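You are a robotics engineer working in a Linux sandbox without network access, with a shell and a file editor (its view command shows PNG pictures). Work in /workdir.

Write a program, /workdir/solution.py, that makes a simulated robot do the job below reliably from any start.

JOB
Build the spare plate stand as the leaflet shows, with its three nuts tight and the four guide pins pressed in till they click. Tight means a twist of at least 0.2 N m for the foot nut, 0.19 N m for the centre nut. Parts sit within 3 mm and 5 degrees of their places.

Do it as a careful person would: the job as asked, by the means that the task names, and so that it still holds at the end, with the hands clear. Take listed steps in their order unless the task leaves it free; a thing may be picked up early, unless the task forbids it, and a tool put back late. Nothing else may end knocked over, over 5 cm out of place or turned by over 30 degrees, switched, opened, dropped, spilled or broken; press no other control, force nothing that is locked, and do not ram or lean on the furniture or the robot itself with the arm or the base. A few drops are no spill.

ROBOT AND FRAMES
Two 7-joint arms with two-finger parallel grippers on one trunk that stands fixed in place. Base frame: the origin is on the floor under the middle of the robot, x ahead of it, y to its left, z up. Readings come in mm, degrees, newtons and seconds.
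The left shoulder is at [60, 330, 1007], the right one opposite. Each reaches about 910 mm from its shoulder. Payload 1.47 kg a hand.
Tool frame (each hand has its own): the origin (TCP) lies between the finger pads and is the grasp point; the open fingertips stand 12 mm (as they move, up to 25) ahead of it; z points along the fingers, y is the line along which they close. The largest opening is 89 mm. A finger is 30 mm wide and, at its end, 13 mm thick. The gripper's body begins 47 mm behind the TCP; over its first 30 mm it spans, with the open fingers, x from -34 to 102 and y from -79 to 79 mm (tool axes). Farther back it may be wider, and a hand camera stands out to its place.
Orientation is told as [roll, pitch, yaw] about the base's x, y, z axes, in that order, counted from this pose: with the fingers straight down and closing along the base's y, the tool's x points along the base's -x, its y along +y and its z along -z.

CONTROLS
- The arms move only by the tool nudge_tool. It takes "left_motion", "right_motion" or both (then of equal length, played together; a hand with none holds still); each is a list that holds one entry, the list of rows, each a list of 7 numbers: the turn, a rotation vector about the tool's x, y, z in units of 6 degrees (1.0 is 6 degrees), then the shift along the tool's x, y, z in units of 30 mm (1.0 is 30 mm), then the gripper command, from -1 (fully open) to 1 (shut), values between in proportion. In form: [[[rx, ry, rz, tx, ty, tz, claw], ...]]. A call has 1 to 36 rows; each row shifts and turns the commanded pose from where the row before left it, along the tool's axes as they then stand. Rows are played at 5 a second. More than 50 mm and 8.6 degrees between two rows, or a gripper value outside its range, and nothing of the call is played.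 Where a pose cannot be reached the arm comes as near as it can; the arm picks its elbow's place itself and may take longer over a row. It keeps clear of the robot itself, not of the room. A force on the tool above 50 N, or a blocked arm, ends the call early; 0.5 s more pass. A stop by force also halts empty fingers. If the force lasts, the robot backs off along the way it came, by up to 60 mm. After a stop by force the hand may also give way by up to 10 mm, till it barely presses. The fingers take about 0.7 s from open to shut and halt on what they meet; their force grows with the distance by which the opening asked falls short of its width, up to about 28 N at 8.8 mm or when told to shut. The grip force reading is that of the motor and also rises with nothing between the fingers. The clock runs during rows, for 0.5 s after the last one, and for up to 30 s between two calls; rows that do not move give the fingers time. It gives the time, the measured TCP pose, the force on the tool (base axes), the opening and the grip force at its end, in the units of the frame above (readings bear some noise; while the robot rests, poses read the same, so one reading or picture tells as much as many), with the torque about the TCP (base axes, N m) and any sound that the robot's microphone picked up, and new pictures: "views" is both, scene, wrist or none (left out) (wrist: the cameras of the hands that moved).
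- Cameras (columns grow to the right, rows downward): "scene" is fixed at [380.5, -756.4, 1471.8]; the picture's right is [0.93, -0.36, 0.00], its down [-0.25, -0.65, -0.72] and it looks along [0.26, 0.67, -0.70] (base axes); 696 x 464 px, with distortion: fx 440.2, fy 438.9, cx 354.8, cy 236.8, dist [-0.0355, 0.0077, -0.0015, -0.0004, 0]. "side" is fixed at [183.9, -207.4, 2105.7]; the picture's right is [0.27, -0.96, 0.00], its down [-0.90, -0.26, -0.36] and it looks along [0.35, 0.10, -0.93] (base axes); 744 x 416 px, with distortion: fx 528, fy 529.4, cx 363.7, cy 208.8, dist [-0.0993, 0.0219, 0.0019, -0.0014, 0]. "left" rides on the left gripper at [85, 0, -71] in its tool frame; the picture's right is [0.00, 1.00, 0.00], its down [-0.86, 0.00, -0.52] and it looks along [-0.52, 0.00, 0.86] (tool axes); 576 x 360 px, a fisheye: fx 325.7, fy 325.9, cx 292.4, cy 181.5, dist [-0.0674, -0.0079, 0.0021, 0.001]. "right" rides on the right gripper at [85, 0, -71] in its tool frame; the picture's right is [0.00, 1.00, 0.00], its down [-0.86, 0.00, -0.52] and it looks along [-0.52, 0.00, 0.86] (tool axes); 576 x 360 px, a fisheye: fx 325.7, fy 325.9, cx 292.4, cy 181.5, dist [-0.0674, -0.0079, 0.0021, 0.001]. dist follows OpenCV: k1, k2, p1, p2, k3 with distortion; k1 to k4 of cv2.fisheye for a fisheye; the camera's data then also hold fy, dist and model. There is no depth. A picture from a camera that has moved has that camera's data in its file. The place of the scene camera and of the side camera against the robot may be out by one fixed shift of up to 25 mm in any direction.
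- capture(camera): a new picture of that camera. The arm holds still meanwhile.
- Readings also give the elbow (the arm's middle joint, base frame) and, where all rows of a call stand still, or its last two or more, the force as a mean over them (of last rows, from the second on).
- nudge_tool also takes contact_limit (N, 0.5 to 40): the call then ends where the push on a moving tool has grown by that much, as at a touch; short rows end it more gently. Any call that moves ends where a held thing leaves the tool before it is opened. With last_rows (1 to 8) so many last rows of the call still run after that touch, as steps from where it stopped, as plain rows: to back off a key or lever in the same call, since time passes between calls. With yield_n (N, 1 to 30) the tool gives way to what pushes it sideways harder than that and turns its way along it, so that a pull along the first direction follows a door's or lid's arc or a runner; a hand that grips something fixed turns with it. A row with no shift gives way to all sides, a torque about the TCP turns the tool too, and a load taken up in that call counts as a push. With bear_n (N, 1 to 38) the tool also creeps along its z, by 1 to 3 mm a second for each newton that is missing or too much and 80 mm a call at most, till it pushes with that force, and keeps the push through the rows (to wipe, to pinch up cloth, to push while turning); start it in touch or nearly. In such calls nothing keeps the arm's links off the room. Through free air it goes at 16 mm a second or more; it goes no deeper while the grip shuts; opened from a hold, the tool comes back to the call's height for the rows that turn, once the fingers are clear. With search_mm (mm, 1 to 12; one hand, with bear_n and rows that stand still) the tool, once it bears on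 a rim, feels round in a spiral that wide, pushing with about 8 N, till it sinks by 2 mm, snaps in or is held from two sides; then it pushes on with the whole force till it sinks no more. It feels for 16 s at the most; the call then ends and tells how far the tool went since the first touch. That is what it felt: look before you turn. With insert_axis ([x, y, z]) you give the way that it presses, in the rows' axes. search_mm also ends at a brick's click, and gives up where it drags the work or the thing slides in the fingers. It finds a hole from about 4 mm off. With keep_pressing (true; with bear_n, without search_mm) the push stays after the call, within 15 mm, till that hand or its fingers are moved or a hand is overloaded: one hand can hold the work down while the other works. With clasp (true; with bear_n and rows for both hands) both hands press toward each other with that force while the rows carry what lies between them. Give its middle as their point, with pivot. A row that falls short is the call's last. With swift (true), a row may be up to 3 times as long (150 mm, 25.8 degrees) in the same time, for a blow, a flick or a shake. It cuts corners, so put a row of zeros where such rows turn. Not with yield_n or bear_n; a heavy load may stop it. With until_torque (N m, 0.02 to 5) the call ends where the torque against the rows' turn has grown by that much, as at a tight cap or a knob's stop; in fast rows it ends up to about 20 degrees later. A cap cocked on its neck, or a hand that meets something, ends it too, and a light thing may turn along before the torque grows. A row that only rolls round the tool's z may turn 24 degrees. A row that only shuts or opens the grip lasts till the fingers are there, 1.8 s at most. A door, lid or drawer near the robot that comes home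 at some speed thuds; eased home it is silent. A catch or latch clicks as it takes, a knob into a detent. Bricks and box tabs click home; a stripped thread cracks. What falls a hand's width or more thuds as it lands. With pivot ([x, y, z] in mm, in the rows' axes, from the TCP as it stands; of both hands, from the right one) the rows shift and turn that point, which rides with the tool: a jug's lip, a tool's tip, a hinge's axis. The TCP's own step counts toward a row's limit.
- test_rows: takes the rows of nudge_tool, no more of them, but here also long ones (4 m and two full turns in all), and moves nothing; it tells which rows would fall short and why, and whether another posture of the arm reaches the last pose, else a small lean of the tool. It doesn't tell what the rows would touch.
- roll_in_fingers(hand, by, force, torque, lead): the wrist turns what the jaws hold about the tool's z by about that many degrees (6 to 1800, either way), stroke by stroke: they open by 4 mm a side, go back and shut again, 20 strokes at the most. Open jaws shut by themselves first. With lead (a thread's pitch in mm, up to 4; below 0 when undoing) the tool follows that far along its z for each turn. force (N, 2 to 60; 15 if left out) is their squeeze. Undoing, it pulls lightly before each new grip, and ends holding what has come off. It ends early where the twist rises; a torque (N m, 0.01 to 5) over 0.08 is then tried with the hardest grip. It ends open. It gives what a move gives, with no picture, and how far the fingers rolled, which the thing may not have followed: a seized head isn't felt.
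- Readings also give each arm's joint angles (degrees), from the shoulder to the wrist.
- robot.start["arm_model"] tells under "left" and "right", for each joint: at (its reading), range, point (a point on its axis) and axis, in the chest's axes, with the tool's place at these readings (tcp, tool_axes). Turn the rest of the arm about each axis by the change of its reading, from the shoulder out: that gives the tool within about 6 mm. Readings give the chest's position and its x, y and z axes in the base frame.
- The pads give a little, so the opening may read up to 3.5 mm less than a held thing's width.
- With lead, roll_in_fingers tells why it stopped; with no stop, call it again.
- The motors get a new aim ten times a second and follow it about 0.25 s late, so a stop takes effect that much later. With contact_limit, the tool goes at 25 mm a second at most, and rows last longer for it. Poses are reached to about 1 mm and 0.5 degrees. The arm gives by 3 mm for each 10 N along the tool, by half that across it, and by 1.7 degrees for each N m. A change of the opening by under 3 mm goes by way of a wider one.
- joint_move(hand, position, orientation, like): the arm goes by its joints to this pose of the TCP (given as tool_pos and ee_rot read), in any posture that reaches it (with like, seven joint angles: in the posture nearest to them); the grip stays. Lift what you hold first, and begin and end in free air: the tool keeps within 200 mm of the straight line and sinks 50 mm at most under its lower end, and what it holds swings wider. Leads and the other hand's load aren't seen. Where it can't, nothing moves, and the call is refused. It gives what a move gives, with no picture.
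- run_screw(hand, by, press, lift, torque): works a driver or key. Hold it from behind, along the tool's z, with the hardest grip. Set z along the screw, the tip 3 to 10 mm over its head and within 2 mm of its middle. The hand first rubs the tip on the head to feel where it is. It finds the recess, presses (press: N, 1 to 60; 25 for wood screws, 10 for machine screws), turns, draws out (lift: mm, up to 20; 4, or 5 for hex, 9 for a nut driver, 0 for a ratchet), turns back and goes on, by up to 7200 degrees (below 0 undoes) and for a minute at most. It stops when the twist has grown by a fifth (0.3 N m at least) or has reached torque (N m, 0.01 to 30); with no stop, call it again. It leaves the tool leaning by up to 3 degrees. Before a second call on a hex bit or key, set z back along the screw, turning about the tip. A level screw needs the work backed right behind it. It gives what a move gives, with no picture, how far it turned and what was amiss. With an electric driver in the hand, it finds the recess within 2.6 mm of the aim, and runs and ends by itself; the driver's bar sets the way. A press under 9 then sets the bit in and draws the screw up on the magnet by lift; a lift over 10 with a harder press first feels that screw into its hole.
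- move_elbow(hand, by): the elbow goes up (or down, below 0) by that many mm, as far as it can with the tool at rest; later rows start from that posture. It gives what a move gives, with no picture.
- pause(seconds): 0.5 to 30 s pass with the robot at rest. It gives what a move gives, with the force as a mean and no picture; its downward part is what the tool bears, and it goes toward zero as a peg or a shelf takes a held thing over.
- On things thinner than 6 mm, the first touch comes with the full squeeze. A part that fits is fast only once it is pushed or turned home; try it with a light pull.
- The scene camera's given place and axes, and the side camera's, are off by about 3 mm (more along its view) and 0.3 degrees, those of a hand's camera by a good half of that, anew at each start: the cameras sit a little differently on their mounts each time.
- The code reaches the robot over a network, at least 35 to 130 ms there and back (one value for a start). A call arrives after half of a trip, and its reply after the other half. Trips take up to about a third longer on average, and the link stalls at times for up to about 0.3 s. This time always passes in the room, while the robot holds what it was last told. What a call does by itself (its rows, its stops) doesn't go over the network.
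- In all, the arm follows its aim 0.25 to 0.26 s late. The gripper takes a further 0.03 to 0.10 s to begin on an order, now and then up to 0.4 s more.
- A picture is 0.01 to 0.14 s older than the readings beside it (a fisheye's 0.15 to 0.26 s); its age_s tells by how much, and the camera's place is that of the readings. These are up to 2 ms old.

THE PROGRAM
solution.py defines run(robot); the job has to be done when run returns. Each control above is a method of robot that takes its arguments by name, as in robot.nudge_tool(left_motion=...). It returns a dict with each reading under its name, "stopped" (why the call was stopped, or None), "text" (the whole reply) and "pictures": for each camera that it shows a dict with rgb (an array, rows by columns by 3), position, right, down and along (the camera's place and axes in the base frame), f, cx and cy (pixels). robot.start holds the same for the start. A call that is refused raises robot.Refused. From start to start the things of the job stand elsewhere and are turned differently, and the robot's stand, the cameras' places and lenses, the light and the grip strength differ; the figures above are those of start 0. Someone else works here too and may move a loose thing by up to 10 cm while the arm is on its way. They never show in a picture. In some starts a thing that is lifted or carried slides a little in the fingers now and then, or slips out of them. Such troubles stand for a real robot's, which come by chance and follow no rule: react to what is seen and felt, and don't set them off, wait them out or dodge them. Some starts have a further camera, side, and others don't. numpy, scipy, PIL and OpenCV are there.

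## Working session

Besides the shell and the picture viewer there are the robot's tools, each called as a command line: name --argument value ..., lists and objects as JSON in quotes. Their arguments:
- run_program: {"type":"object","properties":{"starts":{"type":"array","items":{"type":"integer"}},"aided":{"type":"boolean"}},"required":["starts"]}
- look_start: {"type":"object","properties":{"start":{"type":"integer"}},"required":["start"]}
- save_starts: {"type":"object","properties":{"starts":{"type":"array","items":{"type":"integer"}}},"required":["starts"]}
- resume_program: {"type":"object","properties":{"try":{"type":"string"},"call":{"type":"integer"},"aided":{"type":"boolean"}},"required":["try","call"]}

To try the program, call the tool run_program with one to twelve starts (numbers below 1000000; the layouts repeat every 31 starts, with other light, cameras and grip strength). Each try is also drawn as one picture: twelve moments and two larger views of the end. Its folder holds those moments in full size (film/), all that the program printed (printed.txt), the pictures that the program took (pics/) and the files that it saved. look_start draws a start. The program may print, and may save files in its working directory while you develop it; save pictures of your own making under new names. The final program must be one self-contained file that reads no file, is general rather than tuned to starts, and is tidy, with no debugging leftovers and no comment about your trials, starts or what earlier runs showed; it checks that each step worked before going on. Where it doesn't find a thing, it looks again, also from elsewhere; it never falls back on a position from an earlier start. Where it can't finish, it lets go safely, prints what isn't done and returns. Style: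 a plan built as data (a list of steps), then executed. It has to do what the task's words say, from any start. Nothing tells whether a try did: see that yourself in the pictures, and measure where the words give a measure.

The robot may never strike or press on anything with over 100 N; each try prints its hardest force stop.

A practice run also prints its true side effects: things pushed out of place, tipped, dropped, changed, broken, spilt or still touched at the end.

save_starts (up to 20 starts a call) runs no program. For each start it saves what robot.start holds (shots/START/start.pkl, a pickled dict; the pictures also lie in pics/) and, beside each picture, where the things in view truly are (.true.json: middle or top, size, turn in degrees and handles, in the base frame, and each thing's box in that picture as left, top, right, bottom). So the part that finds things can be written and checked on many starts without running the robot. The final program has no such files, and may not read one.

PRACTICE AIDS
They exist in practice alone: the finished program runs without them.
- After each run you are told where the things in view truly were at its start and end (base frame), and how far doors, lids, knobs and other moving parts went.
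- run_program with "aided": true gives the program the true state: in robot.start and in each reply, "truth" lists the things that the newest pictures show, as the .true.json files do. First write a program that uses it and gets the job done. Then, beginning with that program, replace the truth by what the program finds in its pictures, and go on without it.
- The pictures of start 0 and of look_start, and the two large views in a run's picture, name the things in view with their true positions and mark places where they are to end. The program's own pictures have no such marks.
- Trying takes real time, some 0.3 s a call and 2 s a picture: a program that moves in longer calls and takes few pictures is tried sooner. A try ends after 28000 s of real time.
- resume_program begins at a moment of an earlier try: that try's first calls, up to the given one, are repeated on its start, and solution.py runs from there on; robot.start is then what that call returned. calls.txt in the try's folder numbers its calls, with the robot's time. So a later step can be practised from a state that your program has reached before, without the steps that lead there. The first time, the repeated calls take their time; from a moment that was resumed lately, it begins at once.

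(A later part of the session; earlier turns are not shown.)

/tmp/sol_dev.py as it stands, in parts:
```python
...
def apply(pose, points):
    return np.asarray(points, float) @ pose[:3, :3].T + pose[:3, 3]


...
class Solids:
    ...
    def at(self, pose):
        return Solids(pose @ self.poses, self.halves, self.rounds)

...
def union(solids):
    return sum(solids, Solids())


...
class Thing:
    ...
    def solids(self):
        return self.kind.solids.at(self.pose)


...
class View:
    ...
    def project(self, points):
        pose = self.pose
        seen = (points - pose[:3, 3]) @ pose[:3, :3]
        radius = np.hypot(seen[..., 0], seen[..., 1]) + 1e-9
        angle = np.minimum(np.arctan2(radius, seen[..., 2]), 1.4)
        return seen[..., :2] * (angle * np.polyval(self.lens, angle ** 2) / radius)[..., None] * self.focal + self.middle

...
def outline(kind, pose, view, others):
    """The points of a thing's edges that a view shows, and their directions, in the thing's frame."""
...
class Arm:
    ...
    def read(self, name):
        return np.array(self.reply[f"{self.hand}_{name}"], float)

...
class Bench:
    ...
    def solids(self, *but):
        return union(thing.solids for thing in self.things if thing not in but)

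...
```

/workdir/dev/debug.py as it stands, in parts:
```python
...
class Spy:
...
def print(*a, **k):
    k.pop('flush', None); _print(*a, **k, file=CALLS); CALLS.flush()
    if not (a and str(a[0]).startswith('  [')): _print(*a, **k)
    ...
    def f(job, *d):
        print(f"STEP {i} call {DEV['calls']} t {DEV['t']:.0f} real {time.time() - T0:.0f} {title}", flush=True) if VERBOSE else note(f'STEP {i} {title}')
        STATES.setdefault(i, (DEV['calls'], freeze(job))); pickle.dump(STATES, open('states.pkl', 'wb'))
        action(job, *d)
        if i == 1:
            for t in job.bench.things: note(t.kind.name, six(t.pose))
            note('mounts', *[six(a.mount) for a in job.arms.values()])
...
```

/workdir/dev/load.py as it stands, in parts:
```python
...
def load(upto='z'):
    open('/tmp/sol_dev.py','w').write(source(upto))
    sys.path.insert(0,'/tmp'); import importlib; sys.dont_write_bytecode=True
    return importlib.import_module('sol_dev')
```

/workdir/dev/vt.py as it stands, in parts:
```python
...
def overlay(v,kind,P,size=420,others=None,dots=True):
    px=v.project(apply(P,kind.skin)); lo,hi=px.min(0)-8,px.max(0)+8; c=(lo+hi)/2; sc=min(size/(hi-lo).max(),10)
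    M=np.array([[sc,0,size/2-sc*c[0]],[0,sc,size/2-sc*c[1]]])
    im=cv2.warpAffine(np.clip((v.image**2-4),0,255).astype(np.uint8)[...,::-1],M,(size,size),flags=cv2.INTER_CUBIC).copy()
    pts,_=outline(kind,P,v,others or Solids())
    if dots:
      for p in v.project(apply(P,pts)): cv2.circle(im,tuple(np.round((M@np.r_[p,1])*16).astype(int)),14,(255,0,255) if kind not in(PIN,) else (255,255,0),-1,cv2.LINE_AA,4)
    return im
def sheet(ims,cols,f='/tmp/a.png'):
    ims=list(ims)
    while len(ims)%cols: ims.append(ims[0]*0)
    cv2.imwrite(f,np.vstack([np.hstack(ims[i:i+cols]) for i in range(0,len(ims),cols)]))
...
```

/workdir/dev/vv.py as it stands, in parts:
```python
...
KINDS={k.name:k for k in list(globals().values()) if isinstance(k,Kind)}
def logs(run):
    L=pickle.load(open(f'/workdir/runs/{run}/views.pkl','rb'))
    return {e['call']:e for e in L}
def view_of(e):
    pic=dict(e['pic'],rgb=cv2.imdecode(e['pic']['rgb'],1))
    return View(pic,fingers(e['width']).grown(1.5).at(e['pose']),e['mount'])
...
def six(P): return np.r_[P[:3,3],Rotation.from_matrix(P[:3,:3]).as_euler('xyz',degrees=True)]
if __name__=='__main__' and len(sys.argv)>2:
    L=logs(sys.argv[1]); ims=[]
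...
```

```bash
cd /workdir; python - <<'E'
import pickle,numpy as np
np.set_printoptions(precision=1,suppress=True,linewidth=170)
o=pickle.load(open('runs/013_start11/steps.pkl','rb')); 
for i,(r,p,a,j) in enumerate(o):
    ax=np.abs(r).argmax(); print(i,'rx ry rz x y z'.split()[ax],'+' if r[ax]>0 else '-',*p,'|',*a,'|',*j)
E
grep -v "nudge l1 \|pause" runs/013_start11/trace.txt | cut -c1-200 | sed -n 1,24p; grep -n "stopped\|plan\|Trouble" runs/013_start11/trace.txt | cut -c1-250
```

```text
0 x + 520.4 200.7 981.7 | 0.2 -10.0 169.8 | 1.5 9.4 14.8 101.9 -1.1 78.9 6.5
1 x + 520.5 200.7 981.7 | 0.2 -10.0 169.8 | 1.5 9.4 14.8 101.8 -1.1 78.9 6.5
2 x + 521.7 199.7 980.7 | 0.2 -10.0 169.8 | 1.6 9.7 14.8 101.6 -1.2 78.9 6.6
3 x + 522.7 199.8 980.7 | 0.2 -9.9 169.8 | 1.6 9.9 14.8 101.4 -1.3 78.9 6.6
4 x + 521.6 198.9 980.6 | 0.2 -10.0 169.8 | 1.7 9.8 14.8 101.5 -1.2 78.9 6.7
5 x + 521.8 199.1 980.7 | 0.2 -10.0 169.8 | 1.7 9.8 14.8 101.5 -1.2 78.9 6.7
6 x + 522.6 199.0 979.7 | 0.2 -10.0 169.8 | 1.7 10.0 14.8 101.4 -1.3 78.8 6.7
7 x + 522.7 198.9 979.8 | 0.2 -10.0 169.8 | 1.7 10.0 14.8 101.4 -1.3 78.8 6.7
8 x + 522.7 198.9 979.8 | 0.2 -10.0 169.8 | 1.7 10.0 14.8 101.4 -1.3 78.8 6.7
9 x + 522.7 198.9 979.8 | 0.2 -10.0 169.8 | 1.7 10.0 14.8 101.4 -1.3 78.8 6.7
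10 x + 522.7 198.9 979.8 | 0.2 -10.0 169.8 | 1.7 10.0 14.8 101.4 -1.3 78.8 6.7
11 x + 523.8 199.0 979.6 | 0.2 -10.0 169.8 | 1.7 10.2 14.8 101.2 -1.3 78.8 6.7
12 x + 524.7 198.1 979.5 | 0.2 -10.0 169.8 | 1.8 10.5 14.8 100.9 -1.4 78.9 6.8
13 x + 524.7 198.9 979.8 | 0.2 -10.0 169.8 | 1.7 10.4 14.8 101.0 -1.4 78.9 6.7
14 x - 523.8 197.6 979.7 | 0.2 -9.9 169.8 | 1.8 10.3 14.8 101.1 -1.3 78.8 6.8
15 x - 523.8 198.8 979.5 | 0.2 -10.0 169.8 | 1.7 10.2 14.8 101.2 -1.3 78.8 6.7
16 x - 522.7 198.8 979.7 | 0.2 -10.0 169.8 | 1.7 10.0 14.8 101.4 -1.3 78.8 6.7
17 x - 522.7 197.7 979.9 | 0.2 -10.0 169.8 | 1.8 10.1 14.8 101.3 -1.3 78.8 6.8
18 x - 522.7 197.8 979.9 | 0.2 -10.0 169.8 | 1.8 10.1 14.8 101.3 -1.3 78.8 6.8
19 x - 522.7 197.8 979.9 | 0.2 -10.0 169.8 | 1.8 10.1 14.8 101.3 -1.3 78.8 6.8
20 x - 522.8 199.2 979.6 | 0.2 -10.0 169.8 | 1.7 10.0 14.8 101.4 -1.3 78.8 6.7
21 x - 522.8 199.0 979.6 | 0.2 -10.0 169.8 | 1.7 10.0 14.8 101.4 -1.3 78.8 6.7
22 x - 521.7 198.6 979.6 | 0.2 -10.0 169.8 | 1.7 9.8 14.8 101.7 -1.2 78.7 6.7
23 x - 521.8 198.7 979.8 | 0.2 -10.0 169.8 | 1.7 9.8 14.8 101.7 -1.2 78.7 6.7
24 x - 521.7 198.7 979.7 | 0.2 -10.0 169.8 | 1.7 9.8 14.8 101.7 -1.2 78.7 6.7
25 x - 521.7 199.9 979.7 | 0.2 -10.0 169.8 | 1.6 9.8 14.7 101.7 -1.2 78.7 6.6
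26 x - 521.7 199.9 979.8 | 0.2 -10.0 169.8 | 1.6 9.7 14.8 101.7 -1.2 78.7 6.6
27 x - 520.6 199.8 979.6 | 0.2 -10.0 169.8 | 1.6 9.6 14.8 102.0 -1.2 78.7 6.6
28 y + 520.7 199.8 979.8 | 0.2 -10.0 169.8 | 1.6 9.6 14.8 102.0 -1.2 78.7 6.6
29 y + 520.7 199.8 979.7 | 0.2 -10.0 169.8 | 1.6 9.6 14.8 102.0 -1.2 78.7 6.6
30 y + 520.7 198.6 980.8 | 0.2 -9.9 169.8 | 1.7 9.6 14.8 101.7 -1.2 78.8 6.7
31 y + 520.6 198.7 980.6 | 0.2 -10.0 169.8 | 1.7 9.6 14.8 101.8 -1.2 78.8 6.7
32 y + 520.8 198.8 979.7 | 0.2 -10.0 169.8 | 1.7 9.6 14.8 101.9 -1.2 78.7 6.7
33 y + 520.8 197.6 980.8 | 0.2 -9.9 169.8 | 1.8 9.6 14.9 101.7 -1.2 78.8 6.8
34 y + 520.8 197.7 980.6 | 0.2 -10.0 169.8 | 1.8 9.7 14.8 101.7 -1.2 78.8 6.8
35 y + 520.8 197.7 980.6 | 0.2 -10.0 169.8 | 1.8 9.7 14.8 101.7 -1.2 78.8 6.8
36 y + 520.7 196.7 979.5 | 0.2 -10.0 169.8 | 1.9 9.8 14.9 101.8 -1.2 78.7 6.9
37 y + 520.8 196.8 980.6 | 0.2 -9.9 169.8 | 1.9 9.7 14.9 101.6 -1.2 78.8 6.9
38 y + 520.8 196.8 980.6 | 0.2 -10.0 169.8 | 1.9 9.7 14.9 101.6 -1.2 78.8 6.9
39 y + 520.8 196.8 980.6 | 0.2 -10.0 169.8 | 1.9 9.7 14.9 101.6 -1.2 78.8 6.9
40 y + 520.8 196.8 980.5 | 0.2 -10.0 169.8 | 1.9 9.7 14.9 101.6 -1.2 78.8 6.9
41 y + 520.9 195.7 980.6 | 0.2 -10.0 169.8 | 1.9 9.8 14.9 101.6 -1.2 78.9 7.0
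42 y - 519.9 196.6 979.4 | 0.2 -10.0 169.8 | 1.9 9.6 14.9 101.9 -1.1 78.7 7.0
43 y - 520.1 196.3 979.8 | 0.2 -10.0 169.8 | 1.9 9.6 14.9 101.8 -1.1 78.7 7.0
44 y - 520.1 196.3 979.8 | 0.2 -10.0 169.8 | 1.9 9.6 14.9 101.8 -1.1 78.7 7.0
45 y - 520.0 197.4 978.8 | 0.2 -10.0 169.8 | 1.8 9.6 14.9 102.1 -1.1 78.6 6.9
46 y - 520.1 197.2 979.1 | 0.2 -10.0 169.8 | 1.8 9.6 14.9 102.0 -1.1 78.6 6.9
47 y - 520.1 197.2 980.0 | 0.2 -9.9 169.8 | 1.8 9.6 14.9 101.9 -1.1 78.7 6.9
48 y - 520.1 197.2 979.9 | 0.2 -10.0 169.8 | 1.8 9.6 14.9 101.9 -1.1 78.7 6.9
49 y - 520.0 198.4 981.1 | 0.2 -9.9 169.8 | 1.7 9.5 14.8 101.9 -1.1 78.8 6.7
50 y - 520.0 198.2 981.0 | 0.2 -10.0 169.8 | 1.8 9.5 14.8 101.9 -1.1 78.8 6.7
51 y - 520.0 198.2 981.0 | 0.2 -10.0 169.8 | 1.8 9.5 14.8 101.9 -1.1 78.8 6.7
52 y - 521.0 198.2 980.0 | 0.2 -10.0 169.8 | 1.8 9.7 14.8 101.8 -1.2 78.8 6.7
53 y - 521.0 198.2 980.0 | 0.2 -10.0 169.8 | 1.8 9.7 14.8 101.8 -1.2 78.7 6.7
54 y - 520.8 199.5 979.8 | 0.2 -10.0 169.8 | 1.7 9.6 14.7 101.9 -1.2 78.7 6.6
55 y - 522.0 199.3 980.2 | 0.2 -9.9 169.8 | 1.7 9.8 14.7 101.6 -1.2 78.8 6.6
56 z + 521.5 199.2 980.2 | 0.2 -10.0 169.8 | 1.7 9.7 14.7 101.7 -1.2 78.8 6.6
57 z + 521.6 197.9 980.4 | 0.2 -10.0 169.8 | 1.8 9.8 14.8 101.6 -1.2 78.8 6.7
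58 z + 521.6 198.1 980.3 | 0.2 -10.0 169.8 | 1.8 9.8 14.8 101.6 -1.2 78.8 6.7
59 z + 521.4 198.4 979.0 | 0.2 -10.0 169.8 | 1.8 9.8 14.8 101.7 -1.2 78.7 6.7
60 z + 520.6 198.4 979.0 | 0.2 -10.0 169.8 | 1.8 9.6 14.8 102.0 -1.2 78.6 6.7
61 z + 521.5 198.2 979.0 | 0.2 -10.0 169.8 | 1.8 9.8 14.8 101.8 -1.2 78.6 6.7
62 z + 521.8 198.4 979.0 | 0.2 -10.0 169.8 | 1.8 9.9 14.8 101.7 -1.2 78.6 6.7
63 z + 521.8 198.5 979.0 | 0.2 -10.0 169.8 | 1.8 9.9 14.8 101.7 -1.2 78.6 6.7
64 z + 521.8 198.5 979.0 | 0.2 -10.0 169.8 | 1.8 9.9 14.8 101.7 -1.2 78.6 6.7
65 z + 521.0 199.2 978.9 | 0.2 -10.0 169.8 | 1.7 9.7 14.7 102.0 -1.2 78.6 6.7
66 z - 521.1 198.9 978.9 | 0.2 -10.0 169.8 | 1.7 9.7 14.7 101.9 -1.2 78.6 6.7
67 z - 521.0 199.0 979.0 | 0.2 -10.0 169.8 | 1.7 9.7 14.7 101.9 -1.2 78.6 6.7
68 z - 521.0 198.9 979.0 | 0.2 -10.0 169.8 | 1.7 9.7 14.7 101.9 -1.2 78.6 6.7
69 z - 521.0 198.9 979.0 | 0.2 -10.0 169.8 | 1.7 9.7 14.7 101.9 -1.2 78.6 6.7
70 z - 521.0 198.9 979.0 | 0.2 -10.0 169.8 | 1.7 9.7 14.7 101.9 -1.2 78.6 6.7
71 z - 521.2 198.7 980.0 | 0.2 -9.9 169.8 | 1.7 9.7 14.7 101.8 -1.2 78.7 6.7
72 z - 521.1 199.0 979.0 | 0.2 -10.0 169.8 | 1.7 9.7 14.7 101.9 -1.2 78.6 6.7
73 z - 521.2 199.0 979.0 | 0.2 -10.0 169.8 | 1.7 9.7 14.7 101.9 -1.2 78.6 6.7
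74 z - 521.0 198.9 980.0 | 0.2 -9.9 169.8 | 1.7 9.7 14.7 101.8 -1.2 78.7 6.7
75 z - 521.0 198.9 979.9 | 0.2 -10.0 169.8 | 1.7 9.7 14.7 101.8 -1.2 78.7 6.7
76 rz + 521.0 198.9 979.9 | 0.2 -10.0 169.8 | 1.7 9.7 14.7 101.8 -1.2 78.7 6.7
77 rz + 521.0 198.9 979.9 | 0.2 -10.0 169.8 | 1.7 9.7 14.7 101.8 -1.2 78.7 6.7
78 rz + 521.0 198.9 981.1 | 0.2 -9.9 169.8 | 1.7 9.6 14.7 101.7 -1.2 78.9 6.6
79 rz + 521.0 198.9 981.0 | 0.2 -10.0 169.8 | 1.7 9.6 14.7 101.7 -1.2 78.9 6.6
80 rz + 521.0 198.9 981.0 | 0.2 -10.0 169.3 | 1.7 9.6 14.8 101.7 -1.3 78.9 6.2
81 rz + 521.0 198.9 981.0 | 0.2 -10.0 169.3 | 1.7 9.6 14.8 101.7 -1.2 78.9 6.2
82 rz + 521.0 198.9 981.0 | 0.2 -10.0 169.3 | 1.7 9.6 14.8 101.7 -1.3 78.9 6.2
83 rz + 521.0 198.9 981.0 | 0.2 -10.0 169.3 | 1.7 9.6 14.8 101.7 -1.2 78.9 6.2
84 rz + 521.0 198.9 981.0 | 0.2 -10.0 169.3 | 1.7 9.6 14.8 101.7 -1.2 78.9 6.2
85 rz + 521.1 199.0 979.5 | 0.2 -10.0 168.8 | 1.8 9.7 14.8 101.8 -1.4 78.7 5.8
86 rz - 521.2 197.8 979.6 | 0.2 -10.0 168.8 | 1.8 9.8 14.9 101.7 -1.4 78.7 5.9
87 rz - 521.2 198.4 980.6 | 0.2 -9.9 169.3 | 1.8 9.7 14.8 101.6 -1.2 78.8 6.3
88 rz - 521.1 198.1 979.5 | 0.2 -10.0 169.3 | 1.8 9.8 14.8 101.7 -1.3 78.7 6.3
89 rz - 521.2 198.0 980.4 | 0.2 -9.9 169.3 | 1.8 9.7 14.8 101.6 -1.3 78.8 6.3
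90 rz - 521.2 198.0 980.4 | 0.2 -10.0 169.3 | 1.8 9.7 14.8 101.6 -1.3 78.9 6.3
91 rz - 521.1 199.0 980.6 | 0.2 -10.0 169.3 | 1.7 9.7 14.8 101.7 -1.3 78.8 6.2
92 rz - 521.1 199.0 980.6 | 0.2 -10.0 169.8 | 1.8 9.6 14.7 101.7 -1.2 78.8 6.6
93 rz - 521.1 199.0 980.7 | 0.2 -10.0 169.8 | 1.8 9.6 14.7 101.7 -1.2 78.8 6.6
94 rz - 521.1 199.0 980.6 | 0.2 -10.0 169.8 | 1.8 9.6 14.7 101.7 -1.2 78.8 6.6
95 rz - 521.1 199.0 980.6 | 0.2 -10.0 169.8 | 1.8 9.6 14.7 101.7 -1.2 78.8 6.6
96 z + 521.0 199.0 976.7 | 0.2 -10.0 169.8 | 1.8 9.8 14.7 102.2 -1.2 78.3 6.7
97 z + 520.0 199.1 973.8 | 0.2 -9.9 169.8 | 1.8 9.6 14.7 102.9 -1.2 77.7 6.7
98 z + 519.9 199.0 969.5 | 0.2 -10.0 169.8 | 1.8 9.8 14.7 103.4 -1.2 77.0 6.7
99 z + 518.4 200.0 965.9 | 0.2 -10.0 169.8 | 1.7 9.6 14.6 104.2 -1.2 76.4 6.6
100 z - 519.8 200.0 969.5 | 0.2 -9.9 169.8 | 1.7 9.7 14.6 103.5 -1.2 76.9 6.6
101 z - 520.9 200.3 973.7 | 0.2 -10.0 169.8 | 1.7 9.7 14.6 102.8 -1.2 77.7 6.5
102 z - 520.8 200.0 975.6 | 0.2 -10.0 169.8 | 1.7 9.7 14.6 102.5 -1.2 78.1 6.5
103 z - 522.2 200.1 980.4 | 0.2 -9.9 169.8 | 1.7 9.7 14.6 101.6 -1.2 78.8 6.5
104 z + 520.4 200.3 975.3 | 0.2 -10.0 169.8 | 1.8 9.6 14.6 102.6 -1.2 78.0 6.5
105 z + 520.7 198.9 972.4 | 0.2 -9.9 169.8 | 1.9 9.8 14.6 102.9 -1.2 77.5 6.7
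106 z + 520.1 198.9 966.9 | 0.2 -10.0 169.8 | 1.9 9.9 14.6 103.6 -1.2 76.7 6.7
107 z + 519.9 198.8 962.7 | 0.2 -10.0 169.8 | 1.9 10.0 14.6 104.2 -1.3 76.0 6.7
108 z - 520.4 199.0 967.7 | 0.2 -9.9 169.8 | 1.9 9.9 14.6 103.5 -1.2 76.7 6.7
109 z - 520.3 198.0 971.2 | 0.2 -9.9 169.8 | 2.0 9.9 14.6 103.0 -1.2 77.3 6.8
110 z - 521.6 198.2 975.4 | 0.2 -10.0 169.8 | 2.0 10.0 14.6 102.2 -1.2 78.1 6.8
111 z - 521.7 198.0 980.2 | 0.2 -9.9 169.8 | 2.0 9.7 14.6 101.6 -1.2 78.8 6.7
112 z + 520.6 198.0 975.9 | 0.2 -10.0 169.8 | 2.0 9.8 14.6 102.3 -1.2 78.2 6.8
113 z + 520.8 199.0 972.2 | 0.2 -9.9 169.8 | 1.9 9.8 14.5 102.9 -1.2 77.5 6.7
114 z + 519.2 199.6 967.5 | 0.2 -10.0 169.9 | 1.9 9.7 14.5 103.8 -1.2 76.7 6.6
115 z + 519.0 200.5 963.6 | 0.2 -10.0 169.8 | 1.8 9.8 14.5 104.4 -1.2 76.1 6.6
116 z - 519.5 199.5 967.5 | 0.2 -10.0 169.8 | 1.9 9.7 14.5 103.7 -1.2 76.7 6.6
117 z - 521.5 199.8 972.7 | 0.2 -9.9 169.8 | 1.9 9.9 14.5 102.7 -1.2 77.6 6.6
118 z - 521.3 199.9 975.8 | 0.2 -10.0 169.8 | 1.9 9.8 14.5 102.3 -1.2 78.1 6.6
119 z - 521.5 198.6 980.3 | 0.2 -9.9 169.8 | 2.0 9.7 14.5 101.7 -1.1 78.7 6.6
120 rx - 521.3 198.8 980.0 | 0.2 -10.0 169.8 | 2.0 9.7 14.5 101.7 -1.1 78.8 6.6
121 rx - 521.4 198.8 980.0 | 0.2 -10.0 169.8 | 2.0 9.7 14.5 101.7 -1.1 78.8 6.6
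122 rx - 521.3 198.8 980.0 | 0.2 -10.0 169.8 | 2.0 9.7 14.5 101.7 -1.1 78.8 6.6
123 rx - 521.4 198.8 980.0 | 0.2 -10.0 169.8 | 2.0 9.7 14.5 101.7 -1.1 78.8 6.6
47 79.8 nudge r19  [401.1, -448.6, 1081.8] [0.1, -0.3, 179.9] F[-0.2, -0.2, 0.7] T[-0.03, 0.0, 0.01] w88.6 0.1  
48 82.8 nudge l12  [520.5, 200.6, 981.5] [0.2, -10.0, 169.8] F[0.5, -0.2, -0.4] T[-0.01, 0.01, -0.03] w88.7 0.2  
173 184.1 nudge l11  [502.7, 252.0, 826.6] [-0.3, 19.9, -179.8] F[0.0, 0.3, 0.0] T[-0.01, -0.04, 0.02] w88.7 0.1  
176 188.9 nudge l14  [526.2, 242.2, 815.2] [0.0, -5.1, 99.9] F[0.2, -0.1, 0.0] T[0.0, 0.0, 0.03] w88.7 0.2  
179 196.5 nudge l28  [530.8, 267.0, 816.2] [0.0, -15.1, -110.0] F[0.3, 0.4, 1.4] T[-0.03, 0.03, 0.0] w88.7 0.1  
182 200.5 nudge l9  [557.3, 259.3, 807.0] [0.1, -30.1, -159.7] F[-1.6, 1.0, 0.0] T[-0.05, -0.04, 0.11] w88.7 0.0  
185 204.7 nudge l10  [418.1, 230.8, 824.0] [0.0, 20.1, 179.8] F[0.2, -0.3, -0.4] T[0.03, -0.01, 0.0] w88.7 0.1  
188 209.4 nudge l14  [440.3, 229.4, 813.5] [-0.3, -5.0, 99.8] F[-0.1, -0.4, -0.7] T[0.0, 0.02, 0.01] w88.7 0.1  
191 215.9 nudge l23  [446.8, 248.4, 814.6] [-0.5, -15.1, -109.9] F[1.0, -0.5, -0.3] T[0.0, -0.01, 0.02] w88.7 0.0  
194 219.7 nudge l9  [468.0, 242.8, 804.1] [0.2, -30.0, -159.8] F[0.0, -0.9, -0.2] T[-0.01, 0.0, 0.05] w88.7 0.0  
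197 224.5 nudge l14  [432.9, 331.2, 828.7] [-0.2, -10.2, 119.8] F[0.1, 0.4, -0.3] T[0.03, -0.03, -0.03] w29.6 0.1  
  [199 226] fit approach fit rail [432.11 333.59 740.     0.     0.   119.58] change [-0.03  0.79  0.    0.    0.   -0.1 ] sup 1.0
200 227.3 nudge l4  [432.6, 333.0, 801.6] [0.0, -9.8, 119.3] F[0.4, 0.2, -0.7] T[0.0, 0.0, -0.04] w29.6 0.1  
201 228.2 nudge l2  [433.6, 333.1, 799.5] [0.0, -9.8, 119.8] F[0.1, -0.2, 0.3] T[-0.01, 0.02, 0.01] w29.6 0.1  
202 229.2 nudge l2  [432.5, 331.9, 799.9] [-0.2, -10.2, 119.3] F[0.2, -0.2, 0.2] T[0.03, 0.03, -0.01] w29.6 0.0  
203 231.4 nudge l8 {'contact_limit': 8} [432.8, 333.8, 771.1] [0.1, -9.8, 119.8] F[-0.2, 0.0, 0.5] T[0.01, -0.02, 0.04] w29.6 0.1  
204 232.4 nudge l2  [433.0, 332.2, 769.7] [-0.1, -10.3, 119.4] F[-0.4, 1.0, 0.5] T[-0.01, -0.03, -0.01] w29.6 0.1  
  [207 234] fit take fit rail [431.75 333.96 740.     0.     0.   119.53] change [-0.36  0.37  0.    0.    0.   -0.05] sup 0.99
  [207 234] fit take see_load rail [431.93 333.53 740.97  -0.01   0.04 119.56] change [ 0.27  0.05 -1.04  0.    0.04 -0.03] sup 1.0
208 236.2 nudge l4  [433.2, 331.6, 794.0] [-0.1, -10.3, 119.4] F[0.5, -0.2, -0.7] T[0.01, -0.01, -0.01] w18.0 25.0  
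209 239.3 nudge l13  [448.3, 151.5, 1011.3] [0.1, 0.3, 90.1] F[-0.4, -0.7, -0.8] T[-0.03, 0.02, 0.01] w18.0 25.3  
210 242.1 nudge l11  [452.3, 99.7, 1010.1] [0.4, 75.0, 90.5] F[0.5, 0.0, -1.0] T[0.06, 0.01, 0.02] w18.0 24.5  
211 245.4 nudge r17  [437.1, 9.3, 1075.9] [0.1, -32.7, -114.6] F[0.1, -0.1, -0.4] T[0.02, -0.03, -0.04] w88.6 0.0  ['right hand out of reach, approached as far as the arm can: row 12 (row 12: the arm 
214 247.7 nudge r5  [436.6, 10.2, 1076.4] [0.3, -32.6, -114.6] F[0.0, 1.4, -0.6] T[-0.05, 0.0, 0.05] w88.6 0.1  ['right hand out of reach, approached as far as the arm can: row 1 (row 1: the arm is st
171:226 265.8 nudge l3 {'contact_limit': 4} [433.7, 331.6, 769.8] [0.0, -10.1, 119.6] F[-0.7, -0.4, 0.2] T[-0.05, -0.09, 0.01] w18.0 24.8 stopped in row 3 (left hand): the force on the tool changed by as much as was asked; the commanded pose now lies
201:257 314.1 nudge l3 {'contact_limit': 4} [445.0, 232.0, 769.1] [0.0, -4.1, 165.6] F[0.5, -1.1, 0.7] T[0.02, -0.05, 0.0] w25.5 24.6 stopped in row 3 (left hand): the force on the tool changed by as much as was asked; the commanded pose now lies on 
234:291 364.1 nudge l3 {'contact_limit': 4} [526.2, 248.7, 766.6] [0.1, -0.2, 165.1] F[0.3, -0.2, 1.6] T[0.0, -0.02, 0.02] w28.0 25.1 stopped in row 3 (left hand): the force on the tool changed by as much as was asked; the commanded pose now lies on 
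```

View /workdir/runs/013_start11/film.png

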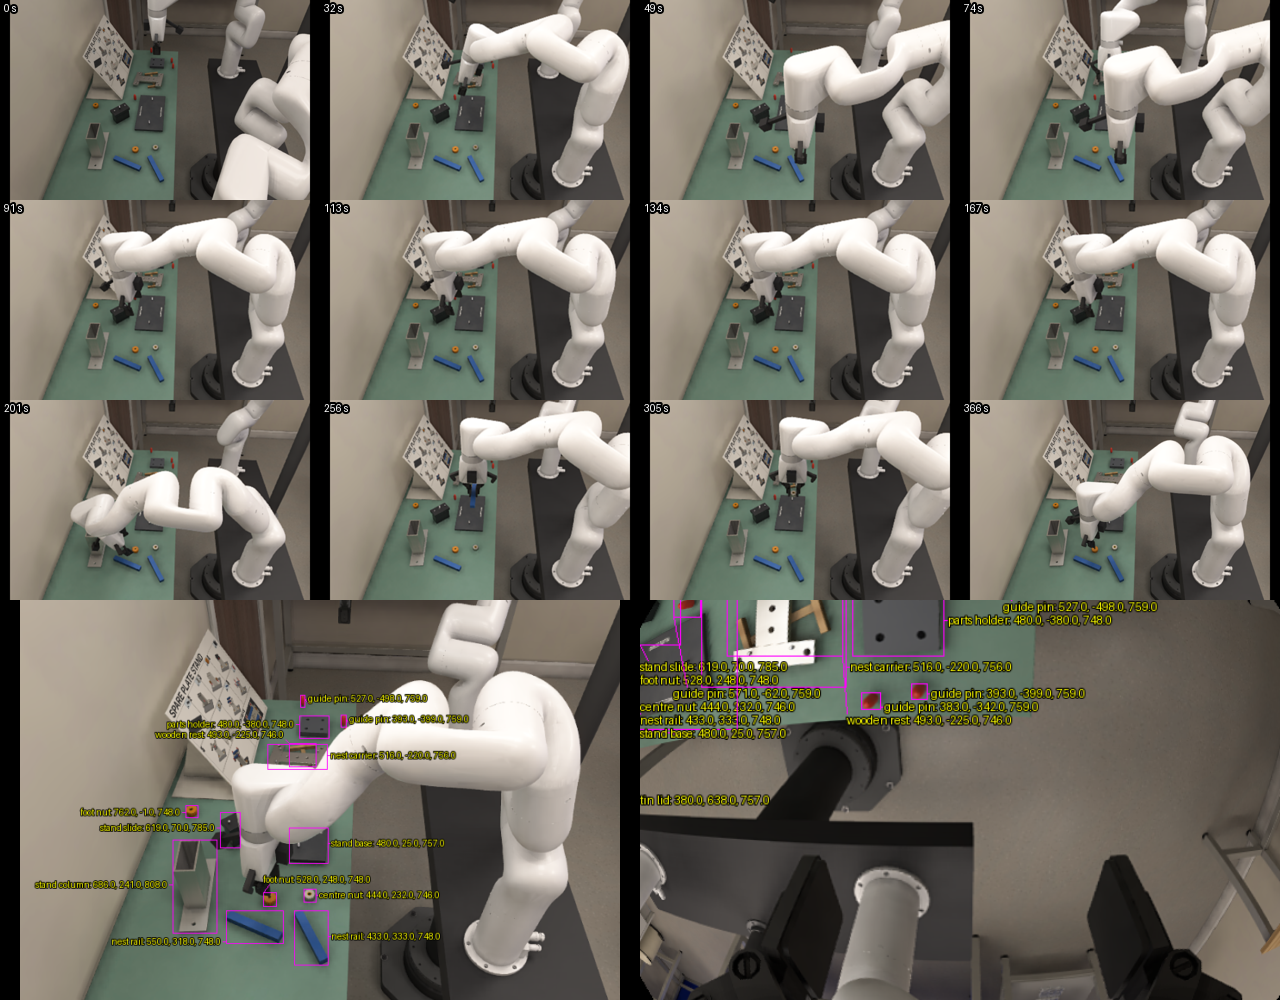

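```bash
cd /workdir; sed -n '127,140p' runs/012_start11/trace.txt | cut -c1-250; cat > /tmp/c1.py <<'E'
exec(open('/workdir/dev/vv.py').read().split("if __name__")[0])
L=logs('013_start11'); ims=[]
for c,e in L.items():
    v=view_of(e)
    if 'held' in e:
        k=[KINDS[n] for n,p,l,ld in e['things'] if ld][0]; im=overlay(v,k,e['held'],420,dots=False)
    elif e['by']=='around':
        k,p=min(((KINDS[n],p) for n,p,l,ld in e['things'] if 'nut' in n),key=lambda a:norm(v.project(a[1][:3,3])-v.middle))
        im=overlay(v,k,p,420,dots=False)
    else: continue
    cv2.putText(im,str(c),(5,18),0,.6,(0,255,255)); ims.append(im)
sheet(ims,5)
E
OMP_NUM_THREADS=1 python /tmp/c1.py
```

```text
STEP 4 call 110 t 180 real 242 tighten a foot nut
111 181.7 nudge l5  [478.4, 104.6, 821.4] [0.1, -24.8, -68.8] F[-0.1, -0.2, -0.4] T[0.0, 0.01, 0.02] w40.0 0.1  
112 183.7 nudge l7 {'contact_limit': 8} [478.8, 105.5, 795.5] [-0.1, -25.3, -68.6] F[-0.2, 0.7, 0.0] T[0.01, -0.01, 0.0] w40.0 0.0  
113 186.6 nudge l8 {'until_torque': 0.15} [481.0, 105.2, 795.5] [-0.2, -24.5, -118.3] F[0.8, 2.0, -3.3] T[0.03, 0.03, -0.05] w27.4 25.0  
114 189.0 nudge l4 {'swift': True} [479.5, 103.8, 797.7] [-0.4, -25.4, -68.7] F[0.3, -0.1, 0.0] T[-0.02, 0.03, 0.0] w39.4 0.0  
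115 189.9 nudge l2  [477.1, 104.4, 796.3] [0.3, -25.1, -68.5] F[0.2, -0.5, -0.3] T[-0.03, 0.01, -0.02] w39.4 0.0  
116 190.9 nudge l2  [478.2, 105.4, 797.3] [-0.3, -24.9, -68.3] F[-0.4, -0.4, -0.2] T[0.0, -0.03, -0.05] w39.4 0.1  
117 191.9 nudge l8 {'until_torque': 0.15} [478.7, 105.7, 797.3] [0.1, -25.1, -69.3] F[1.2, -0.7, -0.5] T[0.01, 0.06, 0.02] w27.5 24.8 stopped in row 3 (left hand): the torque grew by the amount asked; the commanded pose is now the measured one 
118 193.0 pause l {'seconds': 0.5} [478.7, 105.7, 797.3] [0.1, -25.1, -69.3] F[-0.5, 0.3, -0.1] T[-0.03, 0.01, 0.0] w27.5 24.9  
  [118 193] torque 0.0 -69.3 [-0.5  0.3 -0.1]
119 193.8 nudge l1  [478.8, 105.8, 797.4] [0.2, -25.1, -71.1] F[-1.4, -0.8, 0.8] T[0.0, -0.05, 0.03] w27.5 24.9  
120 194.9 pause l {'seconds': 0.5} [478.8, 105.8, 797.4] [0.2, -25.1, -71.1] F[-0.4, -1.1, -0.6] T[0.0, -0.08, 0.03] w27.5 25.1  
  [120 195] torque 0.03 -71.1 [-0.4 -1.1 -0.6]
121 195.7 nudge l1  [478.8, 105.9, 797.4] [0.3, -25.1, -73.2] F[-0.1, 0.2, -0.9] T[0.0, -0.09, 0.02] w27.5 24.4  
```

View /tmp/a.png

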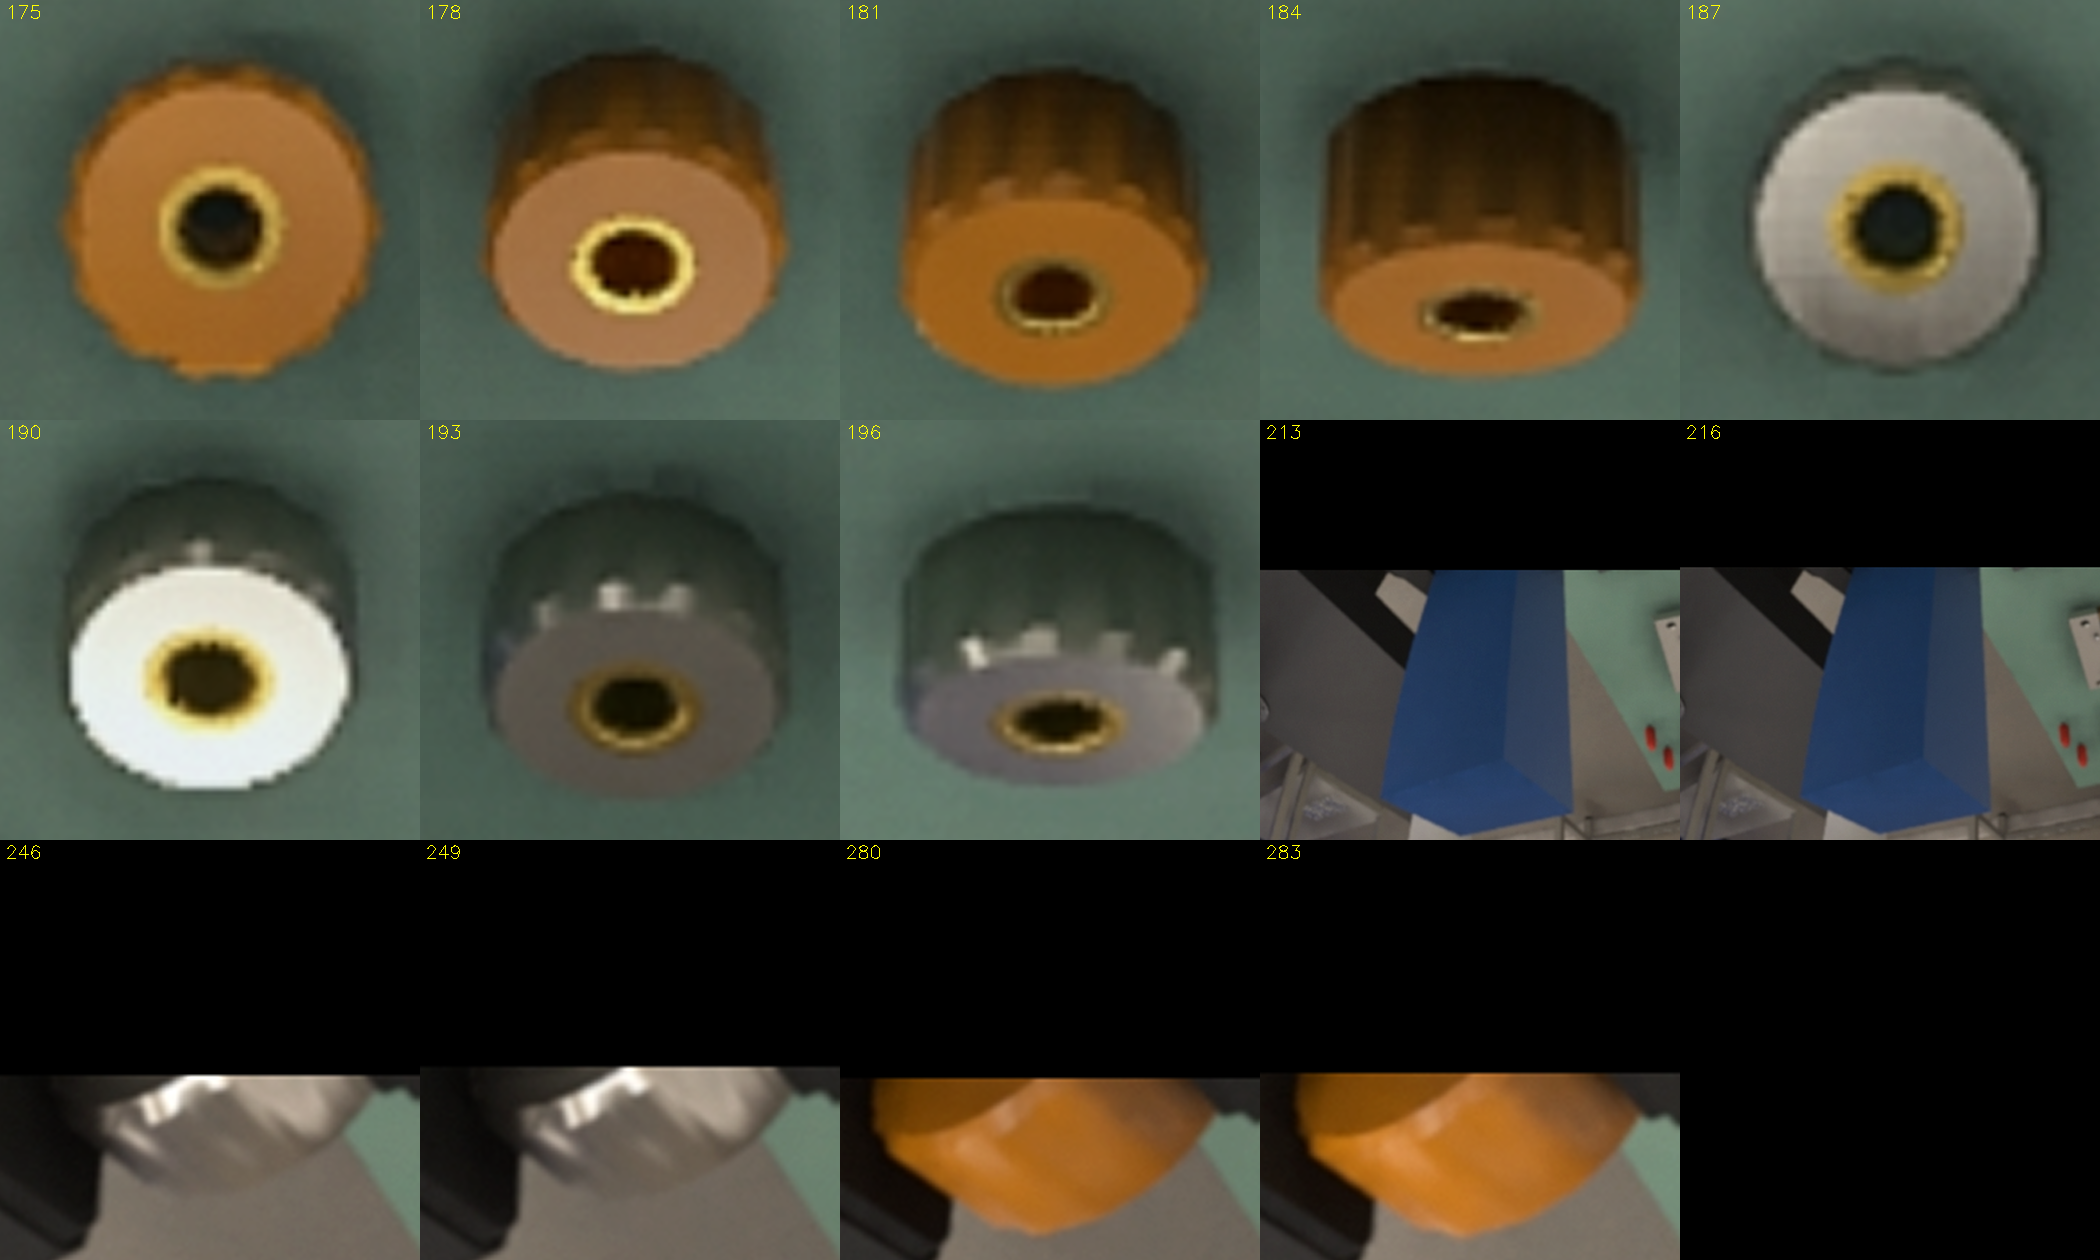

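```bash
cd /workdir; cat > /tmp/c2.py <<'E'
exec(open('/workdir/dev/vv.py').read().split("if __name__")[0])
ims=[]
for run,c in (('012_start2',59),('012_start2',66),('012_start11',56),('012_start11',66)):
    e=logs(run)[c]; v=view_of(e); S=1.8
    im=cv2.resize(cv2.imdecode(e['pic']['rgb'],1)[...,::-1],None,fx=S,fy=S,interpolation=cv2.INTER_CUBIC).copy()
    for (n,p0,P,s,who),col in zip(e['fits'],((255,0,255),(0,255,255))):
        pts,_=outline(KINDS[n],P,v,union(KINDS[m].solids.at(Q) for m,_,Q,_,_ in e['fits'] if m!=n))
        for p in v.project(apply(P,pts)): cv2.circle(im,tuple(np.round(((p+.5)*S-.5)*16).astype(int)),14,col,-1,cv2.LINE_AA,4)
    ims.append(im)
    print([t for t in e['truth'] if t['name'] in('stand column',)], [six(f[2]) for f in e['fits']])
sheet(ims,2)
E
OMP_NUM_THREADS=1 python /tmp/c2.py
```

```text
[{'name': 'stand column', 'centre': [774.0, 385.0, 808.0], 'size': [190.0, 56.0, 136.0], 'yaw': 82.0, 'tilt': 0, 'foot_top_z': [740.0, 876.0]}] [array([772.97, 383.47, 740.  ,   0.  ,   0.  ,  83.7 ]), array([773.01, 383.47, 740.05,  -0.04,  -0.03,  83.73])]
[{'name': 'stand column', 'centre': [629.0, 74.0, 846.0], 'size': [190.0, 56.0, 136.0], 'yaw': -92.0, 'tilt': 1, 'foot_top_z': [776.0, 917.0]}] [array([629.71,  75.91, 779.69,   0.12,  -0.07, -89.81]), array([629.66,  75.7 , 739.21,  -0.  ,  -0.01,  89.94])]
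[{'name': 'stand column', 'centre': [683.0, 257.0, 808.0], 'size': [190.0, 56.0, 136.0], 'yaw': -87.0, 'tilt': 0, 'foot_top_z': [740.0, 876.0]}] [array([683.32, 256.14, 740.  ,   0.  ,   0.  ,  92.59]), array([683.44, 255.93, 741.66,  -0.16,  -0.03,  92.44])]
[{'name': 'stand column', 'centre': [481.0, 26.0, 849.0], 'size': [190.0, 56.0, 136.0], 'yaw': -90.0, 'tilt': 0, 'foot_top_z': [781.0, 917.0]}] [array([480.75,  25.17, 782.89,  -0.17,   0.04,  89.5 ]), array([480.03,  25.39, 740.06,   0.  ,   0.  ,  90.15])]
```

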